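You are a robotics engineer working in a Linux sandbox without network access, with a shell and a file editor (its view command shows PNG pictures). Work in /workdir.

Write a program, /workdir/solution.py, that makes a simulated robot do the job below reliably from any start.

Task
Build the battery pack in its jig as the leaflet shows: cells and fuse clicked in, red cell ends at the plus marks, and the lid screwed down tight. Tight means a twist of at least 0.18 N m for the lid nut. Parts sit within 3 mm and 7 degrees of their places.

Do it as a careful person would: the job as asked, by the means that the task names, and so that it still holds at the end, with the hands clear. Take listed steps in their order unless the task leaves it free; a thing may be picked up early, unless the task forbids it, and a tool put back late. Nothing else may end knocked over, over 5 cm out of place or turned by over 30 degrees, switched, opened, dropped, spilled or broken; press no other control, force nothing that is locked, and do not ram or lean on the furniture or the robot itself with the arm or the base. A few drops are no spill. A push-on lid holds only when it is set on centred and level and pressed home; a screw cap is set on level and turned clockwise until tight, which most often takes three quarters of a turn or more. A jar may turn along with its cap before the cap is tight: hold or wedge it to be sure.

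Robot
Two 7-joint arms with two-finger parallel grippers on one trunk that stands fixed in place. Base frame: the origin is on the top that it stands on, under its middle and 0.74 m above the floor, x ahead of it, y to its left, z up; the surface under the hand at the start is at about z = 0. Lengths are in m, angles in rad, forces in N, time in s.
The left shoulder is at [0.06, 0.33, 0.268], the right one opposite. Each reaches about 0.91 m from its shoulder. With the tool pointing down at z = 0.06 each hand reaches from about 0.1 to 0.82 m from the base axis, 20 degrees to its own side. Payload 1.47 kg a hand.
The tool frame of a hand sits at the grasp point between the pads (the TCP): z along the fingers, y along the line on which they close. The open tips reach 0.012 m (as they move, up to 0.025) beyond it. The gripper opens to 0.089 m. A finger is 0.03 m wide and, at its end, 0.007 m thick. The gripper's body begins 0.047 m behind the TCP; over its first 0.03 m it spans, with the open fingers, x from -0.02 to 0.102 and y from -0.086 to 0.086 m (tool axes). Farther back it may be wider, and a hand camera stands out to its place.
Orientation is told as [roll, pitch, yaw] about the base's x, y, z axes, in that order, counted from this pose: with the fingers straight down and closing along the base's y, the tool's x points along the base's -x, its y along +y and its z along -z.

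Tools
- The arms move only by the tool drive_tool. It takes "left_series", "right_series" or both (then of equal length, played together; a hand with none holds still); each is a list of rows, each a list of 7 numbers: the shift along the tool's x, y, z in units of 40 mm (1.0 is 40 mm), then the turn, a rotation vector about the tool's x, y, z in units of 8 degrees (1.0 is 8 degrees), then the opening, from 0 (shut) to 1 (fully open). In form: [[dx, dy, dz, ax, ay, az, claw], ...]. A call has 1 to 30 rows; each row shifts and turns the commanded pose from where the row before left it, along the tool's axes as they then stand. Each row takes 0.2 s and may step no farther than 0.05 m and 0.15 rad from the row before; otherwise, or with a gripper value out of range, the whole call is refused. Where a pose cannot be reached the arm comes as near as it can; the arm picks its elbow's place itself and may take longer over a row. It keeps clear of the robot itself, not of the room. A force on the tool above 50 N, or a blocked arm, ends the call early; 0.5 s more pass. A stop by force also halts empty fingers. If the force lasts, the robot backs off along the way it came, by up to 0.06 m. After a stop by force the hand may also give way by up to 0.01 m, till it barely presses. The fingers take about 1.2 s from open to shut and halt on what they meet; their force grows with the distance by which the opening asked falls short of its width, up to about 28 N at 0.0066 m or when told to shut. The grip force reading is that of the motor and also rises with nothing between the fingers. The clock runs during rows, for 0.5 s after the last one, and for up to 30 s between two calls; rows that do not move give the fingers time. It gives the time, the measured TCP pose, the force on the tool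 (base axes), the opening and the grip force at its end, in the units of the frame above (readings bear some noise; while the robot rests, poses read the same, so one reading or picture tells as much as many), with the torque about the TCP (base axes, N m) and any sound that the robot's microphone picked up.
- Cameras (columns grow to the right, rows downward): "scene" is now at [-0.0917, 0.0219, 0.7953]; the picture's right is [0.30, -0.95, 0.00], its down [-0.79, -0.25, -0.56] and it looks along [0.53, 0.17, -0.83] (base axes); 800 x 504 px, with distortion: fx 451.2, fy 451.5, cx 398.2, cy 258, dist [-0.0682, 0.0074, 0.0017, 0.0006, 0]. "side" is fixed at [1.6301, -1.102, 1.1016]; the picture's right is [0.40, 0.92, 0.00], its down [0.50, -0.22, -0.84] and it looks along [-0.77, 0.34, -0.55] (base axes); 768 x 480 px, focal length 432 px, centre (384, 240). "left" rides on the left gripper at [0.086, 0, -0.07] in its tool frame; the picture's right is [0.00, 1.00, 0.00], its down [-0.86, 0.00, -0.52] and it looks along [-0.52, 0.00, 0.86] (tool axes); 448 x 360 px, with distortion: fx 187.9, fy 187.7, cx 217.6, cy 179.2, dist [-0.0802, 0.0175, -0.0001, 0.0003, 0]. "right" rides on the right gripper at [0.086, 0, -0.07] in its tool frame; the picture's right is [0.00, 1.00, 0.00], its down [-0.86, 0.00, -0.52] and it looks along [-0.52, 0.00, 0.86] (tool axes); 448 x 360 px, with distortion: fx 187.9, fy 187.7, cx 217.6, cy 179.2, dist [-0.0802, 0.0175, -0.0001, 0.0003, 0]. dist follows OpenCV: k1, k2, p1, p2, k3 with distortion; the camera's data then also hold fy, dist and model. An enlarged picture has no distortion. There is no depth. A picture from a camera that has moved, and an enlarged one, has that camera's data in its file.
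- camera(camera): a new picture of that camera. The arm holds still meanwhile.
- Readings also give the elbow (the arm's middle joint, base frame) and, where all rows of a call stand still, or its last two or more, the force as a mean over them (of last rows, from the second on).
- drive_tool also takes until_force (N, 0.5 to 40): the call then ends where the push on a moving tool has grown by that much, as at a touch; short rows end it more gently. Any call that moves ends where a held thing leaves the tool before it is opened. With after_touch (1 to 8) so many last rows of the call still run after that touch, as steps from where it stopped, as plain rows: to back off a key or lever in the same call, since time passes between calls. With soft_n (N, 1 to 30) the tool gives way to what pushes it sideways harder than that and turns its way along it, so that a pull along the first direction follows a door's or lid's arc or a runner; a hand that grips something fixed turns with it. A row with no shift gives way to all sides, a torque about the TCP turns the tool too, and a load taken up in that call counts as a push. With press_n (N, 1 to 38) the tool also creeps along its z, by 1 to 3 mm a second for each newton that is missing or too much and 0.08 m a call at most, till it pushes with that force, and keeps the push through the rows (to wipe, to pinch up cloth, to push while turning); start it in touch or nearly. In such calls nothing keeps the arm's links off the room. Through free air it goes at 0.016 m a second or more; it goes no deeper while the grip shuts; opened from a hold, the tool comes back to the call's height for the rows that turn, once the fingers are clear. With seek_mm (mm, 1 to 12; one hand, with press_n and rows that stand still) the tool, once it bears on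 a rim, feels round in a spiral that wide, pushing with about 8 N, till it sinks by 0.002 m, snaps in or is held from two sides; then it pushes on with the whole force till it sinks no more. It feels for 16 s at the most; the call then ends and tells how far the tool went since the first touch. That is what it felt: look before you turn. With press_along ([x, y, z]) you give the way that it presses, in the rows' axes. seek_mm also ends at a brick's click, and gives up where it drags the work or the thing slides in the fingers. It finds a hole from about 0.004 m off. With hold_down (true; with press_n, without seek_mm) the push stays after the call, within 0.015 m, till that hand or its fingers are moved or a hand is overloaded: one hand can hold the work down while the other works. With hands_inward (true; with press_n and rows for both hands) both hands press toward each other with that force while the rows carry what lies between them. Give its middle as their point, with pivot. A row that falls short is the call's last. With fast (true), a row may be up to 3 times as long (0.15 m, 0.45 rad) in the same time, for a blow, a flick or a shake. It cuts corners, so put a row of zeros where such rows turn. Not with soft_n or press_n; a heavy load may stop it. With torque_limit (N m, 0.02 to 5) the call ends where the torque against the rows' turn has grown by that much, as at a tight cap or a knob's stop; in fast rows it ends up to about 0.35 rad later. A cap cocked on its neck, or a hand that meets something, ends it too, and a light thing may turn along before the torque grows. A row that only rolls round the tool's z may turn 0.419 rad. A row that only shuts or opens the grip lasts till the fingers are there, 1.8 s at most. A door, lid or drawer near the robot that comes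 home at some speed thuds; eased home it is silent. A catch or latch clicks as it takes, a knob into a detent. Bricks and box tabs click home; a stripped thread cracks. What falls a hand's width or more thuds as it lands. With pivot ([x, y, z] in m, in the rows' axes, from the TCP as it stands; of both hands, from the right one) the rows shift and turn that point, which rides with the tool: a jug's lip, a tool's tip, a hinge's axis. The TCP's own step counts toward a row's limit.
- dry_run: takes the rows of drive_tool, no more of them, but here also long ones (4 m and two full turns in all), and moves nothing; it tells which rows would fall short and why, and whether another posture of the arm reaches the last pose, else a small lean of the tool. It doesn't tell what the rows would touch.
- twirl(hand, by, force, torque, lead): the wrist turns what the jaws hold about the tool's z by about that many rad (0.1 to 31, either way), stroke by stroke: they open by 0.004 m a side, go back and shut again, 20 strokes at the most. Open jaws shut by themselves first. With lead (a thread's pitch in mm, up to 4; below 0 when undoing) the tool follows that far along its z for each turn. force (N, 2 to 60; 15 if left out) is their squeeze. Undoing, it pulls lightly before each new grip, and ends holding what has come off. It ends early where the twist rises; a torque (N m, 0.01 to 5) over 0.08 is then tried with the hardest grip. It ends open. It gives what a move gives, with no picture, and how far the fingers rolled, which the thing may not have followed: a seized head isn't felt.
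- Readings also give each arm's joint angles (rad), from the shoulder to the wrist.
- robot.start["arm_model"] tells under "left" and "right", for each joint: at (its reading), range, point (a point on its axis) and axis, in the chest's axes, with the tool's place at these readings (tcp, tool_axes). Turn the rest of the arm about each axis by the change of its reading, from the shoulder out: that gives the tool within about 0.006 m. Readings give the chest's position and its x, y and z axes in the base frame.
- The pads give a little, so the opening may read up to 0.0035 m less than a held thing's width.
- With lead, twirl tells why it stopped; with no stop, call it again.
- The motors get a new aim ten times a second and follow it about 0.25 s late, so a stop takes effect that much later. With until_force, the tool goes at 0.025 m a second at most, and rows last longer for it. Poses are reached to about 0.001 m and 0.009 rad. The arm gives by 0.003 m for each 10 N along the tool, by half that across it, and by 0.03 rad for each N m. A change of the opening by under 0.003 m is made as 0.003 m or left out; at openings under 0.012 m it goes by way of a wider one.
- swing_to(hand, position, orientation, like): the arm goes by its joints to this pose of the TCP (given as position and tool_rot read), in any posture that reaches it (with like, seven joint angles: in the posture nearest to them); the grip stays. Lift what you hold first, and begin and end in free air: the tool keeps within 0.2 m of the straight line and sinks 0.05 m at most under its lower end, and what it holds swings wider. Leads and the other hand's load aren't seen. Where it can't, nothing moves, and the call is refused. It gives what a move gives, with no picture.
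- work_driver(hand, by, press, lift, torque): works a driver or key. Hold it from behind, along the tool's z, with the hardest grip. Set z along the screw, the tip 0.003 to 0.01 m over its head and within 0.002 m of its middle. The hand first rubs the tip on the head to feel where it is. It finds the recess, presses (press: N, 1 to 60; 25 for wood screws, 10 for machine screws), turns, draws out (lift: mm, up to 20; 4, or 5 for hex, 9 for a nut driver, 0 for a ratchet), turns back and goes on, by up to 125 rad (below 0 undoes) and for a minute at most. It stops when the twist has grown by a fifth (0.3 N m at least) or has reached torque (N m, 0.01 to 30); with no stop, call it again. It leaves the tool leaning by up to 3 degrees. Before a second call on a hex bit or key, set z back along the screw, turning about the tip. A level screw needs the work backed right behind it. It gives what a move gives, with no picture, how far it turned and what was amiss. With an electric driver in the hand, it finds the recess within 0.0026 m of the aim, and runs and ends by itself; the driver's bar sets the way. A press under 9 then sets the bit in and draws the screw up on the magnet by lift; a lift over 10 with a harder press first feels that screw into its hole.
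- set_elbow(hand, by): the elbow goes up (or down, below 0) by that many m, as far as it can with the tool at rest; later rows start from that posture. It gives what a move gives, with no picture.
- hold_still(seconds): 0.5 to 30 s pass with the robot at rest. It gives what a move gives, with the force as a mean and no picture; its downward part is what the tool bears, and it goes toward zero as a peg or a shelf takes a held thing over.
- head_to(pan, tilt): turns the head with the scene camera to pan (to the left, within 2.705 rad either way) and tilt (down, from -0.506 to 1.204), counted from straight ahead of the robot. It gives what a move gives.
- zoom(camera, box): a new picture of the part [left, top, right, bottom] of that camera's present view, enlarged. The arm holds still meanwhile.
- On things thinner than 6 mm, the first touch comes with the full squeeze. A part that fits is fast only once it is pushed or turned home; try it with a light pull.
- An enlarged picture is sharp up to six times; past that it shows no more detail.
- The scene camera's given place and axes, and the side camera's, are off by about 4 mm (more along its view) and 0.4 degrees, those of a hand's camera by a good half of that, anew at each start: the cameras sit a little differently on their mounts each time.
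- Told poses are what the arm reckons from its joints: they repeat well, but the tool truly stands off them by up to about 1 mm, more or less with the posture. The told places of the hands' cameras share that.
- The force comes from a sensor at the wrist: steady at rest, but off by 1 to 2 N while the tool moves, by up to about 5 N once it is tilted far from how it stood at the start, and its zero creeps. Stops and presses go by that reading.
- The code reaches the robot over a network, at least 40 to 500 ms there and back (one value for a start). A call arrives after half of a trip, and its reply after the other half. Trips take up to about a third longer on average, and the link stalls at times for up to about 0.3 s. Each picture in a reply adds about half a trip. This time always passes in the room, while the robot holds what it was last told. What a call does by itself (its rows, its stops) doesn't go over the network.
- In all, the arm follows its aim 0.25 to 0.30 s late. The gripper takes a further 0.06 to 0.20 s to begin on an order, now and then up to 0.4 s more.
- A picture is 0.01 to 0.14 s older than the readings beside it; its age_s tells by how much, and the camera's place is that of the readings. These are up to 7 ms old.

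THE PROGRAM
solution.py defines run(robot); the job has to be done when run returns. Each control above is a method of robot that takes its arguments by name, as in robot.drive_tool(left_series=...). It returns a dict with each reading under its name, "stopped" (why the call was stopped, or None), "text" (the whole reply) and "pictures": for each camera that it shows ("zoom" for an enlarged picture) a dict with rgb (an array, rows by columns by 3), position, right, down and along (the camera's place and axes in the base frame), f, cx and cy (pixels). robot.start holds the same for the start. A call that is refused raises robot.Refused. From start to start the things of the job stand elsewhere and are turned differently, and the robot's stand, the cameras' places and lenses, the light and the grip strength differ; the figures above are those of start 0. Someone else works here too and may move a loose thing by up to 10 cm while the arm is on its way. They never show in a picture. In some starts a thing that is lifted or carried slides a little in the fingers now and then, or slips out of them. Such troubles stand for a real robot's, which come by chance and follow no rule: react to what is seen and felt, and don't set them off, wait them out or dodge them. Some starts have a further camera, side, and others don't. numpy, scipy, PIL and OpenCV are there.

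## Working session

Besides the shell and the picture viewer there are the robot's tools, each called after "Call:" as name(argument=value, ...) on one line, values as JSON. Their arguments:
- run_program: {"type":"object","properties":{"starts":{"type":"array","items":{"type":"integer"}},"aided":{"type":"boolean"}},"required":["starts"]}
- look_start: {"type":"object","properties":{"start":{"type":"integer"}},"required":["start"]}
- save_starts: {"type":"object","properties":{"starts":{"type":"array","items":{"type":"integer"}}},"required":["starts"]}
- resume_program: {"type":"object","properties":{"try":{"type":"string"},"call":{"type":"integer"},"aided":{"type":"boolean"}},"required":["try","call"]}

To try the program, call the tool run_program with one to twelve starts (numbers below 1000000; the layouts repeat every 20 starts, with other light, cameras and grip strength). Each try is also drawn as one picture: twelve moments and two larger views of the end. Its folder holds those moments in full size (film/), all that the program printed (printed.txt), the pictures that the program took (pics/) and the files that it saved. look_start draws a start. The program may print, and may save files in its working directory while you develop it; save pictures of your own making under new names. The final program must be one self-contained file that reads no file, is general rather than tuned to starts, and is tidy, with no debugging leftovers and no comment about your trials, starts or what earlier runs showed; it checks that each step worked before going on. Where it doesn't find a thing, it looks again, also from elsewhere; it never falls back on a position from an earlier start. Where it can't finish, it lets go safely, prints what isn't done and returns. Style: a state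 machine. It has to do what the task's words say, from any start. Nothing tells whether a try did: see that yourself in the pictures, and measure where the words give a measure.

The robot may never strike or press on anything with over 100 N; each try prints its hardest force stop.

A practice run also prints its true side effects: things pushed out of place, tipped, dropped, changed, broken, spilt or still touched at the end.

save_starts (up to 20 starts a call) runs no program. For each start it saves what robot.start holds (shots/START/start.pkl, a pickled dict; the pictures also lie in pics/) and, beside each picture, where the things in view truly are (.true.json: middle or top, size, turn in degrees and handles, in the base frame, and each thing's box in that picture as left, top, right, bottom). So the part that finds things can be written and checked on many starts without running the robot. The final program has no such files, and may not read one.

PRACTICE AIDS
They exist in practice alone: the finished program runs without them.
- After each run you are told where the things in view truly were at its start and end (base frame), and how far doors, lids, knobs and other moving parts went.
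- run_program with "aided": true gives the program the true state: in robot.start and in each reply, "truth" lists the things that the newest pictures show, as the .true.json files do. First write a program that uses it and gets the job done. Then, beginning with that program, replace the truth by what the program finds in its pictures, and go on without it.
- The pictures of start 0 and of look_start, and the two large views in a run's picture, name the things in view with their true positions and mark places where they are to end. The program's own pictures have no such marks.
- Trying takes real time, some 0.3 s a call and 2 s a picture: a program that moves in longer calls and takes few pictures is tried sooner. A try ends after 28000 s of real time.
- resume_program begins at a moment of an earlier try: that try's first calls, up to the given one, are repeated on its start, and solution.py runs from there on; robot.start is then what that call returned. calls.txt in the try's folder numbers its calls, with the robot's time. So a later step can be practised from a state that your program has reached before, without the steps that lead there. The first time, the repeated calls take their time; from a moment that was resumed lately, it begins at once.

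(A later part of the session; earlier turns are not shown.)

```bash
cd /workdir && ls && wc -l src/*.py && cat src/a_geom.py src/b_models.py
```

```text
__pycache__
build.py
collect.py
dev.py
geo.py
hook.py
lab.py
mech.py
mech2.py
mkres.py
mont.py
parts_dev.py
pics
rep.py
runs
shots
solution.py
src
src_old
start0
t1.py
t10.py
t11.py
t12.py
t13.py
t14.py
t15.py
t16.py
t17.py
t18.py
t19.py
t2.py
t20.py
t21.py
t22.py
t23.py
t24.py
t25.py
t26.py
t27.py
t28.py
t29.py
t3.py
t4.py
t5.py
t6.py
t7.py
t8.py
t9.py
tmp
x_empty.py
x_ins.py
x_nests.py
x_resume.py
x_seek.py
  178 src/a_geom.py
  159 src/b_models.py
  298 src/c_view.py
  195 src/d_arm.py
  519 src/e_job.py
 1349 total
import copy
import itertools
from dataclasses import dataclass
from functools import cached_property

import cv2
import numpy as np
from scipy.ndimage import gaussian_filter1d
from scipy.spatial.transform import Rotation

PI = np.pi
UP = np.array([0.0, 0.0, 1.0])


# ------------------------------------------------------------------ poses

def frame(at=(0, 0, 0), turn=(0, 0, 0)):
    """A pose from a place and a rotation vector or matrix."""
    pose = np.eye(4)
    pose[:3, :3] = turn if np.ndim(turn) == 2 else Rotation.from_rotvec(turn).as_matrix()
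    pose[:3, 3] = at
    return pose


def inverse(pose):
    return np.linalg.inv(pose)


def moved(pose, points):
    return np.asarray(points) @ pose[:3, :3].T + pose[:3, 3]


def turn_of(pose):
    return Rotation.from_matrix(pose[:3, :3]).as_rotvec()


def twist_of(pose):
    return np.r_[pose[:3, 3], turn_of(pose)]


def nudged(pose, twist):
    """The pose shifted along and turned about its own axes."""
    return pose @ frame(twist[:3], twist[3:])


def shifted(pose, by):
    """The pose shifted along the base's axes."""
    return frame(by) @ pose


def raised(pose, by):
    return shifted(pose, by * UP)


def spun(angle):
    return frame(turn=angle * UP)


def distance(one, other):
    return np.linalg.norm(one[:3, 3] - other[:3, 3])


def heading(pose):
    return np.arctan2(pose[1, 0], pose[0, 0])


def lowest(poses, points):
    """The height of the lowest of the points, for a pose or for each of many."""
    return (poses[..., 2, :3] @ points.T).min(-1) + poses[..., 2, 3]


def wrapped(angle):
    return (angle + PI) % (2 * PI) - PI


def unit(vectors):
    return vectors / (np.linalg.norm(vectors, axis=-1, keepdims=True) + 1e-12)


def dot(a, b):
    return (a * b).sum(-1)


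# ------------------------------------------------------------------ shapes

WOOD, GREY, BLACK, BLUE, RED, GREEN, YELLOW, ORANGE, HAND = range(9)
PAINT = np.array([(200, 160, 105), (165, 165, 160), (40, 40, 40), (45, 110, 190), (190, 35, 30),
                  (25, 90, 50), (210, 170, 30), (230, 95, 30), (35, 35, 35)], float)


class Solid:
    """A convex prism of one colour: an anticlockwise outline drawn out from low to high."""

    def __init__(self, colour, outline, low, high, place=np.eye(4), smooth=False):
        flat = np.c_[outline, np.zeros(len(outline))]
        bottom, top = moved(place, flat + low * UP), moved(place, flat + high * UP)
        axis = place[:3, 2]
        sides = unit(np.cross(np.roll(top, -1, 0) - top, axis))
        self.colour, self.drawing = colour, (outline, low, high, place, smooth)
        self.corners = np.r_[bottom, top]
        self.middle = self.corners.mean(0)
        self.radius = np.linalg.norm(self.corners - self.middle, axis=1).max()
        self.normals = np.r_[sides, [axis, -axis]]
        self.offsets = dot(self.normals, np.r_[top, [top[0], bottom[0]]])
        self.edges = []
        for k, side in enumerate(sides):
            after = (k + 1) % len(sides)
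            self.edges += [(top[k], top[after], side, axis, False),
                           (bottom[k], bottom[after], side, -axis, False),
                           (bottom[k], top[k], side, sides[k - 1], smooth)]

    def placed(self, pose):
        outline, low, high, place, smooth = self.drawing
        return Solid(self.colour, outline, low, high, pose @ place, smooth)

    def depth(self, points):
        """How far inside the points lie; below 0 for those outside."""
        return (self.offsets - points @ self.normals.T).min(1)


def box(colour, x, y, z):
    """A box; each extent is a pair of bounds, or a size about zero."""
    x, y, z = (sorted(e) if np.ndim(e) else (-e / 2, e / 2) for e in (x, y, z))
    return Solid(colour, [(x[0], y[0]), (x[1], y[0]), (x[1], y[1]), (x[0], y[1])], *z)


def rod(colour, radius, low, high, at=(0, 0, 0), along='z', sides=24):
    angles = np.linspace(0, 2 * PI, sides, endpoint=False)
    reach = 2 * radius / (1 + np.cos(PI / sides))
    place = frame(at, (0, PI / 2 if along == 'x' else 0, 0))
    return Solid(colour, reach * np.c_[np.cos(angles), np.sin(angles)], low, high, place, True)


class Shape:
    """Solids that belong together, with points spaced along their edges."""

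    def __init__(self, solids, spacing=1.5):
        self.solids = solids
        self.corners = np.concatenate([solid.corners for solid in solids])
        rows = []
        for solid in solids:
            for start, end, one, other, smooth in solid.edges:
                count = int(np.ceil(np.linalg.norm(end - start) / spacing))
                rows += [np.r_[start + (end - start) * (k + 0.5) / count, unit(end - start),
                               one, other, smooth] for k in range(count)]
        rows = np.array(rows)
        self.points, self.tangents, self.one_face, self.other_face = np.hsplit(rows[:, :12], 4)
        self.smooth = rows[:, 12] > 0


def cast(scene, eye, rays):
    """How far along the rays the first of the (shape, pose) pairs is met, and its colour."""
    depth, colour = np.full(len(rays), np.inf), np.full(len(rays), WOOD)
    for shape, pose in scene:
        origin, ways = moved(inverse(pose), eye), rays @ pose[:3, :3]
        aims = unit(ways)
        for solid in shape.solids:
            span = solid.middle - origin
            near = np.flatnonzero(span @ span - (aims @ span) ** 2 < solid.radius ** 2)
            if not len(near):
                continue
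            rate = ways[near] @ solid.normals.T + 1e-12
            steps = (solid.offsets - solid.normals @ origin) / rate
            enter = np.where(rate < 0, steps, -np.inf).max(1)
            leave = np.where(rate > 0, steps, np.inf).min(1)
            hit = (enter > 0) & (enter < leave) & (enter < depth[near])
            depth[near[hit]], colour[near[hit]] = enter[hit], solid.colour
    return depth, colour


def intrudes(scene, points, slack=0.0):
    """Whether any of the points lies deeper than slack in any of the (shape, pose) pairs."""
    for shape, pose in scene:
        inside = moved(inverse(pose), points)
        inside = inside[((inside > shape.corners.min(0)) & (inside < shape.corners.max(0))).all(1)]
        if len(inside) and any(solid.depth(inside).max() > slack for solid in shape.solids):
            return True
    return False


# ------------------------------------------------------------------ the kit

BAYS = [138 - 33 * k for k in range(8)]
STUDS = [(-176, 34), (176, -34), (176, 34), (-176, -34)]


def case_shape():
    """The empty case, with its origin under its middle and the plus marks toward -y."""
    solids = [box(GREY, 372, 92, (0, 4)), box(GREY, (183, 186), 92, (0, 26.5)),
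              box(BLACK, (-166.8, -146.8), (17.1, 24.9), (4, 13))]
    for side in (-1, 1):
        solids += [box(GREY, 372, (side * 43, side * 45.6), (0, 26.5)),
                   box(GREY, (-186, -183), (side * 11, side * 45), (0, 26.5)),
                   rod(YELLOW, 2, 8, 15, (-128 + side * 9, side * 24, 0), sides=12)]
    for x in BAYS:
        solids += [box(BLACK, (x - 9.5, x + 9.5), 66, (4, 5.25)),
                   box(GREY, (x - 4.25, x + 4.25), (16.2, 20.4), (5, 6.65)),
                   box(RED, (x - 4.65, x + 4.65), (-24, -21.85), (5, 6.65)),
                   box(RED, (x - 1.07, x + 1.07), (-27.6, -18.3), (5, 6.65)),
                   box(RED, (x - 7.75, x + 7.75), (-42.1, -35.8), (4, 22.5))]
        for side in (-1, 1):
            solids += [box(GREY, (x - 5.6, x + 5.6), (side * 33.3, side * 35.9), (4, 20.5)),
                       box(BLACK, (x - 12.35, x - 9.5), (side * 19.85, side * 30.2), (4, 15.1)),
                       box(BLACK, (x + 9.5, x + 12.35), (side * 19.85, side * 30.2), (4, 15.1))]
    for x, y in STUDS:
        solids += [rod(GREY, 7, 4, 26.5, (x, y, 0), sides=12), rod(GREY, 3, 26, 36.4, (x, y, 0), sides=8)]
    return Shape(solids, 3)


def nests_shape():
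    """The jig's rails, pegs and chocks that the parts are laid out on, in the case's frame."""
    solids = [box(BLACK, (-320.5, -299.5), (-49, -41), (0, 8))]
    for side in (-1, 1):
        solids += [box(BLACK, (-264, -226), (-45 + side * 12, -45 + side * 18), (0, 6)),
                   box(GREY, (-274.5, -245.5), (35 + side * 10.5, 35 + side * 13.5), (0, 5)),
                   box(GREY, (-260 + side * 11.5, -260 + side * 14.5), (21.5, 48.5), (0, 5)),
                   box(BLACK, (10 + side * 106, 10 + side * 114), (110, 190), (0, 7.5))]
        solids += [rod(BLACK, 2.5, 0, 6, (-266 + side * 31, y, 0), sides=8) for y in (115, 180)]
        solids += [box(BLACK, (x - 4, x + 4), (y + side * 8, y + side * 10.5), (0, 4))
                   for x in (246, 294) for y in range(-75, 200, 37)]
    return Shape(solids, 100)


CASE, NESTS = case_shape(), nests_shape()
TABLE = box(WOOD, (0, 1000), (-500, 600), (-5, 20))            # where the case may stand
AROUND_CASE = box(WOOD, (-390, 430), (-135, 330), (-11, 34))   # where parts may lie


@dataclass(eq=False)
class Pinch:
    """A way to hold a part."""
    axis: int                # the part's axis along which the fingers close
    centre: tuple            # the point between them
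    width: float
    depth: float             # how far the fingertips should reach past that point


@dataclass(eq=False)
class Part:
    """A kind of part."""
    name: str
    shape: Shape
    colour: int              # the colour that it is spotted by
    pinches: list            # the usual one first
    lead_in: float           # from this height over its seat it may touch the case
    passed: float            # under this height it has passed every rim
    twins: int = 1           # how many turns about its z leave it the same
    clicks: bool = False
    falls: tuple = ()        # the turns by which it may have toppled

    @property
    def size(self):
        """How far it reaches from its upright axis."""
        return np.linalg.norm(self.shape.corners[:, :2], axis=1).max()

    @property
    def underside(self):
        """Points among which its lowest is; the lid's clear plate is not in its shape."""
        return np.r_[self.shape.corners, LID_PLATE.corners] if self is LID else self.shape.corners


CELL = Part('cell',
            Shape([rod(BLUE, 8.9, -31.6, 22.3, along='x'), rod(RED, 8.9, 22.3, 31.4, along='x'),
                   rod(GREY, 7.2, -31.7, 0, along='x'), rod(GREY, 3.6, 0, 32.1, along='x', sides=12)]),
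            BLUE, [*(Pinch(1, (x, 0, 0), 18, 6.8) for x in (0, -18, 18)), Pinch(0, (0, 0, 0), 65, 6.8)],
            lead_in=15.5, passed=10, clicks=True)
BOARD = Part('protection board',
             Shape([box(GREEN, 29.8, 60, (0, 1.8)), box(GREY, 20, 22.1, (1, 14.9)),
                    box(YELLOW, (-12.5, 0.5), (20.7, 27.6), (1, 8.6)),
                    *(rod(GREY, 3, 1, 1.82, (side * 9, side * 24, 0), sides=12) for side in (-1, 1))]),
             GREEN, [Pinch(1, (0, 0, 12), 22, 4), Pinch(0, (0, 0, 1), 30, 2.5)], lead_in=7.5, passed=2.5)
FUSE = Part('fuse', Shape([box(RED, 18.2, 4.3, (8.1, 20)), box(GREY, 14, 1.3, (0, 8.2))], 0.8),
            RED, [Pinch(1, (4.5, 0, 16.5), 5, 3.5), Pinch(0, (0, 0, 15), 18.2, 4.5)],
            lead_in=7.5, passed=6, twins=2, clicks=True, falls=[(PI / 2, 0, 0)])
MODULE = Part('output module',
              Shape([box(BLACK, 20, 18, (0, 19.9)), rod(GREY, 5.95, -16.4, 0, (0, 0, 12.2), 'x', 16)]),
              BLACK, [Pinch(1, (8, 0, 18), 18, 3), Pinch(1, (0, 0, 10), 18, 4),
                      Pinch(0, (-3.2, 0, 11), 26.4, 4)],
              lead_in=6.5, passed=2.5, falls=[(PI / 2, 0, 0), (-PI / 2, 0, 0), (0, PI / 2, 0), (0, PI, 0)])
LID = Part('lid',
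           Shape([box(BLACK, 107.6, 13.4, (21.5, 28)),
                  *(box(BLACK, (side * 44.5, side * 54), 13.2, (3, 22)) for side in (-1, 1))]),
           BLACK, [Pinch(1, (0, 0, 25), 14, 7)], lead_in=10.5, passed=3, twins=2)
LID_PLATE = box(GREY, 372, 92, (0, 3))
NUT = Part('nut',
           Shape([rod(ORANGE, 13.1, 5.2, 15), rod(BLACK, 3.15, -0.02, 15.02, sides=12),
                  rod(ORANGE, 7.5, 1, 5.3, sides=12), rod(YELLOW, 7.5, 0, 1, sides=12)]),
           ORANGE, [Pinch(1, (0, 0, 10), 25, 4.5)],
           lead_in=7.5, passed=7, twins=12, falls=[(0, PI / 2, 0), (0, PI, 0)])

# The leaflet's order: each part with its seat in the case.
STEPS = ([(CELL, frame((x, 0, 14.7), -PI / 2 * UP)) for x in BAYS]
         + [(BOARD, frame((-128, 0, 8.1))), (FUSE, frame((-156.8, 21, 5.5))),
            (MODULE, frame((-171, 0, 4.2))), (LID, frame((0, 0, 26.5)))]
         + [(NUT, frame((x, y, 29.5))) for x, y in STUDS])


# ------------------------------------------------------------------ the hand

FULL_GAP = 88.9
TIPS = frame((0, 0, 25))
OPEN_FINGERS = Shape([solid for side in (-1, 1) for solid in (
    box(BLACK, (-14.4, 13.1), (side * 44.45, side * 45.4), (-20, 10.3)),
    box(BLACK, (-16.8, 15.5), (side * 45.4, side * 51.7), (-20, 9.65)),
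    box(BLACK, (-8.6, 7.9), (side * 51.7, side * 58.3), (-20, 0)))])


def hand_at(point, yaw, tilt=0.0):
    """The tool's pose with its fingertips at a point; a tilt above 0 lowers the camera."""
    return frame(point, yaw * UP) @ frame(turn=(0, PI - tilt, 0)) @ inverse(TIPS)


def finger_length(gap):
    """The fingertips' z in the tool's frame: the fingers draw back as they open."""
    return np.interp(gap, (26, 50, 70, 89), (25, 23, 19, 12.6))


def hand_shape(gap):
    """What the hand may hide from its camera."""
    tip, inner = finger_length(gap), gap / 2
    solids = [box(HAND, (-20, 45), 120, (-65, -47))]
    for side in (-1, 1):
        solids += [box(HAND, 34, (side * (inner - 0.6), side * (inner + 8)), (tip - 60, tip + 0.6)),
                   box(HAND, 20, (side * inner, side * (inner + 15)), (tip - 60, tip - 6)),
                   box(HAND, 34, (side * (inner + 3), side * (inner + 35)), (tip - 70, tip - 33))]
    return Shape(solids, 200)


def hand_points(gap):
    """Points on the fingers and the gripper's body that must stay clear of things."""
    tip, inner = finger_length(gap), gap / 2
    layers = [(np.linspace(-16, 16, 14), inner + np.linspace(0, 7.2, 5), tip - np.array([0, 5, 10, 20, 30])),
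              (np.linspace(-8, 8, 7), inner + np.array([10.5, 13.8]), tip - np.array([10.5, 15, 20, 30])),
              ((-16, 0, 16), inner + np.array([20, 30]), [tip - 37]),
              ((-20, 20, 60, 102), np.linspace(0, 86, 9), (-47, -77))]
    half = np.array([point for layer in layers for point in itertools.product(*layer)], float)
    return np.r_[half, half * (1, -1, 1)]
```

```bash
cd /workdir && cat src/c_view.py
```

```text
# ------------------------------------------------------------------ seeing

TINT = np.array([(0.3, 0.3, 0.3), (0.71, 0.0, -0.71), (0.41, -0.82, 0.41)]).T
SHADES = [*enumerate(PAINT[:HAND]), (WOOD, (110, 80, 45)), (RED, (170, 80, 72)), (RED, (95, 28, 24)),
          (BLUE, (100, 140, 195)), (BLUE, (18, 42, 80)), (GREEN, (45, 80, 55)), (ORANGE, (130, 55, 22)),
          (ORANGE, (215, 112, 62)), (WOOD, (170, 140, 100)), (YELLOW, (205, 165, 60)), (BLUE, (80, 100, 140))]


def tint(rgb):
    """Colours as brightness and two hues, so that a shadow changes little but the first."""
    return np.log(rgb + 8.0) @ TINT


def white_balance(rgb):
    """Gains that make the gripper's housing, at a picture's foot, grey and the rest middling bright."""
    housing = rgb[-20:, 60:-60].reshape(-1, 3)
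    peaks = housing.max(1)
    white = np.median(housing[peaks <= max(249, np.percentile(peaks, 5))], axis=0)
    return white[1] / white * 150 / np.median(rgb[30:200, 100:-100, 1])


class View:
    """A hand camera's picture without distortion, and where it was taken."""

    def __init__(self, picture, tool, gap, mount, balance):
        self.rgb, self.brightest = (picture['rgb'] * balance).astype(np.float32), 255 * balance
        self.focal = picture['f']
        self.centre = np.array([picture['cx'], picture['cy']])
        self.size = np.array(self.rgb.shape[1::-1])
        self.tool, self.pose = tool, tool @ mount
        self.hand = [(hand_shape(gap), tool)]

    @cached_property
    def labels(self):
        """The nearest of the kit's colours, for each pixel."""
        colours, shades = map(np.array, zip(*SHADES))
        off = tint(cv2.GaussianBlur(self.rgb, (0, 0), 0.6))[:, :, None] - tint(np.minimum(shades, self.brightest))
        return colours[(np.square(off) @ (0.25, 1, 2)).argmin(2)]

    @property
    def eye(self):
        return self.pose[:3, 3]

    def project(self, points):
        """Pixels and depths of points in the base frame."""
        seen = moved(inverse(self.pose), points)
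        depth = np.maximum(seen[..., 2], 1.0)
        return self.centre + self.focal * seen[..., :2] / depth[..., None], depth

    def rays(self, pixels):
        return np.c_[(pixels - self.centre) / self.focal, np.ones(len(pixels))] @ self.pose[:3, :3].T

    def on_level(self, pixels, height):
        rays = self.rays(pixels)
        return self.eye + rays * ((height - self.eye[2]) / np.minimum(rays[:, 2:], -1e-3))

    def shows(self, pixels, margin=3):
        return ((pixels > margin) & (pixels < self.size - 1 - margin)).all(-1)

    def covered(self, scene, colour):
        """The pixels that a scene's solids of this colour account for."""
        mask = np.zeros(self.size[::-1], np.uint8)
        for shape, pose in scene:
            for solid in shape.solids:
                pixels, depth = self.project(moved(pose, solid.corners))
                if solid.colour == colour and depth.min() > 1:
                    cv2.fillConvexPoly(mask, cv2.convexHull(pixels.round().astype(np.int32)), 1)
        return cv2.dilate(mask, np.ones((5, 5), np.uint8)) > 0

    def colours(self, pixels):
        x, y = pixels.astype(np.float32).transpose(2, 0, 1)
        return cv2.remap(self.rgb, x, y, cv2.INTER_LINEAR, borderMode=cv2.BORDER_REPLICATE)


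class Outline:
    """The points on a shape's edges where a view should show one colour meeting another."""

    def __init__(self, shape, pose, view, scenery):
        self.view = view
        sight = moved(inverse(pose), view.eye) - shape.points
        one, other = dot(shape.one_face, sight) > 0, dot(shape.other_face, sight) > 0
        keep = np.where(shape.smooth, one ^ other, one | other)
        keep &= view.shows(view.project(moved(pose, shape.points))[0])
        self.points, self.tangents = shape.points[keep], shape.tangents[keep]
        pixels, depth, normals = self.drawn(pose)
        beside = 0.3 * view.focal / depth[:, None] * normals
        met, colours = cast([(shape, pose)] + view.hand + scenery, view.eye,
                            view.rays(np.r_[pixels, pixels + beside, pixels - beside]))
        _, ahead, behind = colours.reshape(3, -1)
        keep = (met[:len(depth)] > depth - 0.3) & (ahead != behind) & (ahead != HAND) & (behind != HAND)
        self.points, self.tangents = self.points[keep], self.tangents[keep]
        self.contrast = unit(tint(PAINT[ahead[keep]]) - tint(PAINT[behind[keep]]))

    def drawn(self, pose):
        pixels, depth = self.view.project(moved(pose, self.points))
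        along = unit(self.view.project(moved(pose, self.points + 0.1 * self.tangents))[0] - pixels)
        return pixels, depth, np.c_[-along[:, 1], along[:, 0]]

    def search(self, pose, reach):
        """Look across each edge, up to reach mm, for the expected change of colour."""
        pixels, depth, self.normals = self.drawn(pose)
        scale = self.view.focal / depth
        spacing = 0.5
        half = int((reach * np.median(scale) + 4) / spacing)
        steps = np.arange(-half, half + 1) * spacing
        lines = pixels[:, None] + steps[:, None] * self.normals[:, None]
        along = self.normals[:, None, ::-1] * (1.5, -1.5)
        rgb = sum(self.view.colours(lines + k * along) for k in (-1, 0, 1)) / 3
        slope = np.linalg.norm(gaussian_filter1d(rgb, 2, axis=1, order=1), axis=2) / spacing
        change = gaussian_filter1d(tint(rgb), 3, axis=1, order=1)
        strength = slope * np.maximum(dot(unit(change), self.contrast[:, None]), 0) ** 2
        nearness = 1 / (1 + (steps / (reach * scale[:, None] + 1)) ** 2)
        peak = (slope >= np.roll(slope, 1, 1)) & (slope > np.roll(slope, -1, 1)) & (abs(steps) < steps[-4])
        best = np.clip((peak * strength * nearness).argmax(1), 1, len(steps) - 2)
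        rows = np.arange(len(best))
        before, top, after = (slope[rows, best + k] for k in (-1, 0, 1))
        fine = np.clip(0.5 * (before - after) / (before - 2 * top + after - 1e-6), -1, 1)
        self.found = pixels + (steps[best] + fine * spacing)[:, None] * self.normals
        self.trust = np.clip((strength[rows, best] - 2) / 6, 0, 1) * peak[rows, best]

    def misses(self, pose):
        """How many mm the edges lie off the found ones, and how a twist of the pose changes that."""
        points = moved(pose, self.points)
        pixels, depth = self.view.project(points)
        slant = dot(self.normals, pixels - self.view.centre) / self.view.focal
        push = np.c_[self.normals, -slant] @ self.view.pose[:3, :3].T @ pose[:3, :3]
        miss = dot(self.normals, pixels - self.found) * depth / self.view.focal
        return miss, np.c_[push, np.cross(self.points, push)]


def fit(shape, pose, views, scenery, doubt, reaches=(3, 1.5, 0.7, 0.4)):
    """Bring a shape's edges onto those in the views.

    doubt holds how far the given pose may be off, along and about its own axes.
    Returns the pose and the share of the edges that were found where they belong.
    """
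    start, hold = pose, np.diag(1 / np.square(doubt))
    for reach in reaches:
        outlines = [Outline(shape, pose, view, scenery) for view in views]
        outlines = [outline for outline in outlines if len(outline.points) > 5]
        if not outlines:
            return pose, 0.0
        for outline in outlines:
            outline.search(pose, reach)
        trust = np.concatenate([outline.trust for outline in outlines])
        for width in reach * np.array([0.8, 0.5, 0.35, 0.3]):
            miss, slopes = map(np.concatenate, zip(*(outline.misses(pose) for outline in outlines)))
            weight = trust / (1 + (miss / width) ** 2) ** 2 * min(1, 40 / len(miss)) / (0.2 * reach) ** 2
            pose = nudged(pose, -np.linalg.solve(
                slopes.T @ (weight[:, None] * slopes) + hold,
                slopes.T @ (weight * miss) + hold @ twist_of(inverse(start) @ pose)))
    return pose, np.mean((abs(miss) < max(0.35, reaches[-1] / 2)) & (trust > 0.1))


def top_view(shape, rest, colour):
    """Points on a resting shape as seen from above, with their colours and weights.

    Points of no colour (-1) lie round it; the shape's own colour should not show there.
    The first point lies amid the widest patch of the own colour.
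    """
    corners = moved(rest, shape.corners)
    low, high = corners.min(0), corners.max(0)
    spacing = np.sqrt(np.prod((high - low)[:2] + 10) / 4000)
    x, y = np.meshgrid(*(np.arange(low[k] - 5, high[k] + 5, spacing) for k in (0, 1)))
    eye = (low + high) / 2 + 5000 * UP
    rays = np.c_[x.ravel(), y.ravel(), np.full(x.size, (low[2] + high[2]) / 2)] - eye
    depth, colours = cast([(shape, rest)], eye, rays)
    missed = np.isinf(depth)
    points = eye + rays * np.where(missed, 1, depth)[:, None]

    def inside(mask):
        return spacing * cv2.distanceTransform(mask.reshape(x.shape).astype(np.uint8), cv2.DIST_L2, 3).ravel()

    colours[abs(inside(missed) - 4.5) < 1.5] = -1
    chosen, weights = [(inside(colours == colour) - 0.02 * np.linalg.norm(rays[:, :2], axis=1)).argmax()], [0]
    for shown in set(colours) - {WOOD}:
        patch = inside(colours == shown)
        members = np.random.default_rng(0).permutation(np.flatnonzero(patch > 0.35 * patch.max()))
        members = list(members[:40 if shown in (colour, -1) else 15])
        weight = {colour: 1, -1: 0.5, GREY: 0.2}.get(shown, 0.4)
        chosen += members
        weights += [min(weight, 2 * (patch > 0).sum() / (colours == colour).sum()) / len(members)] * len(members)
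    return points[chosen], colours[chosen], np.array(weights)


class Guesses:
    """The poses in a region at which a resting shape would explain the colours in some views."""

    def __init__(self, shape, colour, rest, views, scenery, region):
        self.views, self.colour = views, colour
        points, self.colours, self.weights = top_view(shape, rest, colour)
        self.points, self.rest = points - points[0], shifted(rest, -points[0])
        self.explain(scenery)
        places = self.seeds(region, -moved(self.rest, shape.corners)[:, 2].min())
        count = max(24, int(np.linalg.norm(self.points, axis=1).max()))
        self.places = np.repeat(places, count, axis=0)
        self.yaws = np.tile(np.arange(count) * 2 * PI / count, len(places))
        self.rank()

    def explain(self, scenery):
        """Rate each pixel for each colour: 1 if it has it, -1 if not, 0 if that tells nothing."""
        self.evidence = []
        for view in self.views:
            maps = np.zeros((HAND + 1, *view.labels.shape), np.int8)
            for colour in set(self.colours) - {-1}:
                maps[colour] = np.where(view.labels == colour, ~view.covered(scenery, colour), -1)
            maps[-1] = -np.maximum(maps[self.colour], 0)
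            self.evidence.append((maps, ~view.covered(view.hand, HAND)))

    def votes(self, points, colours):
        """The summed evidence for points of these colours, and how many views show each."""
        total = shown = 0
        for view, (maps, free) in zip(self.views, self.evidence):
            pixels = view.project(points)[0]
            x, y = np.moveaxis(np.clip(pixels.round(), 0, view.size - 1).astype(int), -1, 0)
            seen = view.shows(pixels, 0) & free[y, x]
            total, shown = total + maps[colours, y, x] * seen, shown + seen
        return total, shown

    def seeds(self, region, height):
        """Places this high over the region's levels that have the shape's colour in two views or more."""
        places = []
        for view, (maps, free) in zip(self.views, self.evidence):
            pixels = np.argwhere((maps[self.colour] > 0) & free)[:, ::-1]
            pixels = pixels[::max(1, len(pixels) // 4000)]
            for level in np.arange(region.corners[:, 2].min() + 1, region.corners[:, 2].max(), 4):
                places.append(view.on_level(pixels, level + height))
        places = np.concatenate(places)
        places = places[region.depth(places - height * UP) > 0]
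        places = places[np.unique((places / 3).round(), axis=0, return_index=True)[1]]
        total, shown = self.votes(places, self.colour)
        places = places[(total >= 2) & (total >= shown - 2)]
        return places[::len(places) // 3000 + 1]

    def rank(self):
        """Score the guesses, best first, and forget the poor ones."""
        self.scores = np.zeros(len(self.yaws))
        for yaw in np.unique(self.yaws):
            some = self.yaws == yaw
            total, shown = self.votes(self.places[some, None] + moved(spun(yaw), self.points), self.colours)
            weights = self.weights * (self.colours >= 0)
            self.scores[some] = total @ self.weights / np.maximum(shown @ weights, 1.5 * weights.sum())
        self.keep(np.argsort(-self.scores)[:(self.scores > 0.15).sum()])

    def keep(self, some):
        self.places, self.yaws, self.scores = self.places[some], self.yaws[some], self.scores[some]

    def best(self):
        return frame(self.places[0], self.yaws[0] * UP) @ self.rest

    def drop_best(self, apart, turned):
        """Forget the best guess and those much like it."""
        self.keep((np.linalg.norm((self.places - self.places[0])[:, :2], axis=1) > apart)
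                  | (abs(wrapped(self.yaws - self.yaws[0])) > turned))


def refine(shape, guess, views, scenery, finest):
    """Fit a guessed shape as resting level or, if that is clearly better, as leaning on something."""
    reaches = (5, 3, 1.5, finest)
    level = fit(shape, guess, views, scenery, np.r_[5, 5, 5, abs(guess[2, :3]) * 0.2 + 0.001], reaches)
    if level[1] > 0.5:
        return level
    leaning = fit(shape, guess, views, scenery, (5, 5, 5, 0.2, 0.2, 0.2), (8, 5) + reaches)
    return leaning if leaning[1] > level[1] + 0.2 else level


def spot(shape, colour, views, scenery, region, count=1, falls=()):
    """Find up to count things of a shape that rest in a region and that the scenery does not account for."""
    guesses = [Guesses(shape, colour, frame(turn=turn), views, scenery, region)
               for turn in [(0, 0, 0), *falls]]
    grain = np.mean([(view.eye[2] - region.middle[2]) / view.focal for view in views])
    found, tried = [], []
    while len(found) < count:
        others = scenery + [(shape, pose) for pose in found]
        for some in guesses:
            for _ in range(5):
                best = max((merit for merit, _ in tried), default=0)
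                if not len(some.scores) or some.scores[0] + 0.75 < best:
                    break
                pose, share = refine(shape, some.best(), views, others, max(0.5, grain))
                merit = some.scores[0] + share - 0.08 * (some is not guesses[0])
                note(f'  spot {colour} score {some.scores[0]:.2f} share {share:.2f} at {pose[:3, 3].round(1)} {np.degrees(turn_of(pose)).round(0)}')
                some.drop_best(*((6, 0.6) if share > 0.15 else (15, PI)))
                if share > 0.2 and merit > 0.8:
                    tried.append((merit, pose))
                if merit > 1.25:
                    break
        if not tried:
            break
        found.append(max(tried, key=lambda trial: trial[0])[1])
        tried = [trial for trial in tried if not intrudes(
            [(shape, found[-1])], moved(trial[1], (shape.corners + 3 * shape.corners.mean(0)) / 4))]
        for some in guesses:
            some.explain(others + [(shape, found[-1])])
            some.rank()
    return found
```

```bash
cd /workdir && cat src/d_arm.py
```

```text
# ------------------------------------------------------------------ the arm

SHOULDER = np.array([60.0, 330.0])
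FINGERS_DOWN = np.diag([-1.0, 1.0, -1.0])


class Setback(Exception):
    """Something did not go as planned; the robot has to take a fresh look."""


def bearing(tool):
    """The direction from the shoulder to a pose, or to each of many."""
    return np.arctan2(tool[..., 1, 3] - SHOULDER[1], tool[..., 0, 3] - SHOULDER[0])


def wrist_roll(tool):
    """About what the last joint reads at a pose; 0 is the middle of its range."""
    return wrapped(np.arctan2(tool[..., 1, 1], tool[..., 0, 1]) + PI / 2 - bearing(tool))


def lean_off(tool):
    """How much farther outward the fingers point than suits the arm at that distance."""
    way = tool[..., :2, 3] - SHOULDER
    suited = np.interp(np.linalg.norm(way, axis=-1), (120, 180, 220, 640, 735, 850),
                       (-0.33, -0.2, 0, 0, 0.22, 0.65))
    return dot(tool[..., :2, 2], unit(way)) - suited


def path_between(start, goal, step):
    """Poses on the straight way to a goal, turning the way that the wrist can."""
    yaw = wrist_roll(goal) - wrist_roll(start) + bearing(goal) - bearing(start)
    lean = turn_of(inverse(spun(yaw) @ start) @ goal)
    count = int(np.ceil(max(distance(start, goal) / step, (abs(yaw) + np.linalg.norm(lean)) / 0.12, 0.5)))
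    return [frame(start[:3, 3] + (goal - start)[:3, 3] * share,
                  (spun(yaw * share) @ start @ frame(turn=lean * share))[:3, :3])
            for share in np.arange(1, count + 1) / count]


class Arm:
    """The left arm with its gripper and camera."""

    def __init__(self, robot):
        self.robot = robot
        self.opening = FULL_GAP  # the gap that the fingers are told to keep
        self.held = None         # the pinch, while they hold a part
        self.snapped = False     # whether a click was heard since this was last cleared
        self.mount = self.lens = self.balance = None
        self.read(robot.start)
        self.idle = self.force   # what the wrist felt before the last touch

    def read(self, reply):
        turn = Rotation.from_euler('xyz', reply['left_tool_rot']).as_matrix() @ FINGERS_DOWN
        self.pose = frame(1000 * np.array(reply['left_position']), turn)
        self.gap = 1000 * reply['left_width']
        self.force = np.array(reply['left_force'])
        self.joints = reply['left_joint angles']
        self.stopped = reply['stopped'] or ''
        self.snapped |= 'snap' in reply['text']

    @property
    def push(self):
        """How hard the hand presses down."""
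        return (self.force - self.idle)[2]

    def rows(self, poses):
        steps = (twist_of(inverse(a) @ b) for a, b in zip([self.pose] + poses, poses))
        return [[*map(float, step / np.repeat((40, np.radians(8)), 3)), float(self.opening / FULL_GAP)]
                for step in steps]

    def drive(self, poses, **options):
        rows = self.rows(poses)
        for first in range(0, len(rows), 30):
            self.read(self.robot.drive_tool(left_series=rows[first:first + 30], **options))
            if self.held and (self.gap < self.held.width - 3 or 'left the tool' in self.stopped):
                self.held = None
                raise Setback('the part slipped out of the fingers')
            if self.stopped:
                return

    def follow(self, path, leeway=15):
        """Move through free air and come to rest."""
        self.drive(path + path[-1:] * (len(path) > 2))
        if self.stopped or distance(self.pose, path[-1]) > leeway:
            raise Setback(f'the hand did not get where it should: {self.stopped or "out of reach"}')

    def go(self, goal, step=35, leeway=15):
        self.follow(path_between(self.pose, goal, step), leeway)

    def feel(self, goal, step, force):
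        """Move until the hand gets there or meets something; tell whether it met something."""
        self.idle = self.force
        self.drive(path_between(self.pose, goal, step), until_force=force)
        return bool(self.stopped)

    def seek(self, force):
        """Feel round for the way down from a rim; tell whether there was one."""
        self.drive([self.pose] * 2, press_n=force, seek_mm=4, press_along=(-self.pose[2, :3]).tolist())
        return self.snapped or 'sank' in self.stopped

    def ease(self):
        """Back off until the hand barely presses."""
        for _ in range(3):
            if self.push > 2.5:
                self.go(raised(self.pose, 0.35 * (self.push - 1)))

    def miss(self, goal):
        """How far the fingertips are from where they are at a goal, in the base's axes."""
        return ((self.pose - goal) @ TIPS)[:3, 3]

    def settle(self, goal, lever=0):
        """Work off the servos' errors, for points up to lever mm from the fingers."""
        for _ in range(8):
            error, miss = twist_of(inverse(self.pose @ TIPS) @ goal @ TIPS), self.miss(goal)
            if np.linalg.norm(miss[:2]) < 0.25 and abs(miss[2]) < 1 and abs(error[5]) * lever < 0.3:
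                return
            self.go(nudged(self.pose @ TIPS, 0.65 * error) @ inverse(TIPS))

    def lower(self, goal, pause, step, force):
        """Come down on a goal, taking exact aim pause mm over it; tell how much too high it ended."""
        if not self.feel(raised(goal, pause), 5, force + 1):
            self.settle(raised(goal, pause), 10)
            self.feel(goal, step, force)
        height = self.miss(goal)[2]
        self.ease()
        return height

    def bear_down(self, goal, passed):
        """Press straight down, bit by bit, until it clicks; no force is used above the height passed."""
        log = []
        for _ in range(35):
            miss = self.miss(goal)
            log.append(f'{miss[2]:.1f}:{self.push:.0f}')
            if self.snapped or miss[2] < -3 or self.push > (5 if miss[2] > passed else 42):
                break
            self.go(shifted(self.pose, -1.5 * UP - 0.4 * miss * (1, 1, 0) * (self.push < 2)), 1)
        note('  bore', ' '.join(log), miss[:2].round(1), self.snapped)

    def grip(self, opening):
        self.opening = min(opening, FULL_GAP)
        self.drive([self.pose])

    def let_go(self):
        """Open the fingers just enough and draw them off upward."""
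        self.held = None
        self.grip(self.gap + 3.5)
        self.go(raised(self.pose, 28), 5)

    def reaches(self, *poses):
        reply = self.robot.dry_run(left_series=self.rows(list(poses)))
        if 'short' in reply['text']: note('  dry', reply['text'][26:90])
        return 'fall short' not in reply['text']

    def swing(self, goal, hand='left'):
        """Go to a pose high over the table, with the elbow up and the wrist unwound."""
        side = 1 if hand == 'left' else -1
        like = [-bearing(goal) if side > 0 else 0, 0.2, 0, 1.2, 0, 1.0, side * wrist_roll(goal)]
        rot = Rotation.from_matrix(goal[:3, :3] @ FINGERS_DOWN).as_euler('xyz')
        self.read(self.robot.swing_to(hand=hand, position=(goal[:3, 3] / 1000).tolist(),
                                      orientation=rot.tolist(), like=[float(q) for q in like]))

    def meet_camera(self):
        """Learn where the camera is said to sit, what it sees and how it shows colours."""
        self.lens = self.robot.camera(camera='left')['pictures']['left']
        axes = np.array([self.lens[axis] for axis in ('right', 'down', 'along')]).T
        told = frame(1000 * np.array(self.lens['position']), Rotation.from_matrix(axes).as_matrix())
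        self.mount = inverse(self.pose) @ told
        self.balance = white_balance(self.lens['rgb'])

    def look(self, points):
        """An enlarged view that takes in these points, as far as the camera does."""
        seen = moved(inverse(self.pose @ self.mount), points)
        pixels = (self.lens['cx'], self.lens['cy']) + self.lens['f'] * seen[:, :2] / np.maximum(seen[:, 2:], 1)
        whole = np.array(self.lens['rgb'].shape[1::-1])
        low, high = np.clip((pixels.min(0), pixels.max(0)), 0, whole)
        half = whole / 2 * max(((high - low) / whole).max(), 0.2)
        middle = np.clip((low + high) / 2, half, whole - half)
        reply = self.robot.zoom(camera='left', box=np.r_[middle - half, middle + half].round().astype(int).tolist())
        self.snapped |= 'snap' in reply['text']
        return View(reply['pictures']['zoom'], self.pose, self.gap, self.mount, self.balance)

    def calibrate(self, views):
        """Find where the camera truly sits from how the wide open fingers show in these views."""
        from_tool = [copy.copy(view) for view in views]
        for view in from_tool:
            view.pose, view.hand = self.mount, []
        fingers, share = fit(OPEN_FINGERS, np.eye(4), from_tool, [], (4, 4, 4, 1e-4, 1e-4, 1e-4),
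                             (6, 4, 2, 1, 0.5))
        note('  fingers', fingers[:3, 3].round(2), round(share, 2))
        if share < 0.4:
            raise Setback('the fingers were not clear to see')
        self.mount = inverse(fingers) @ self.mount
        for view in views:
            view.pose = view.tool @ self.mount
```

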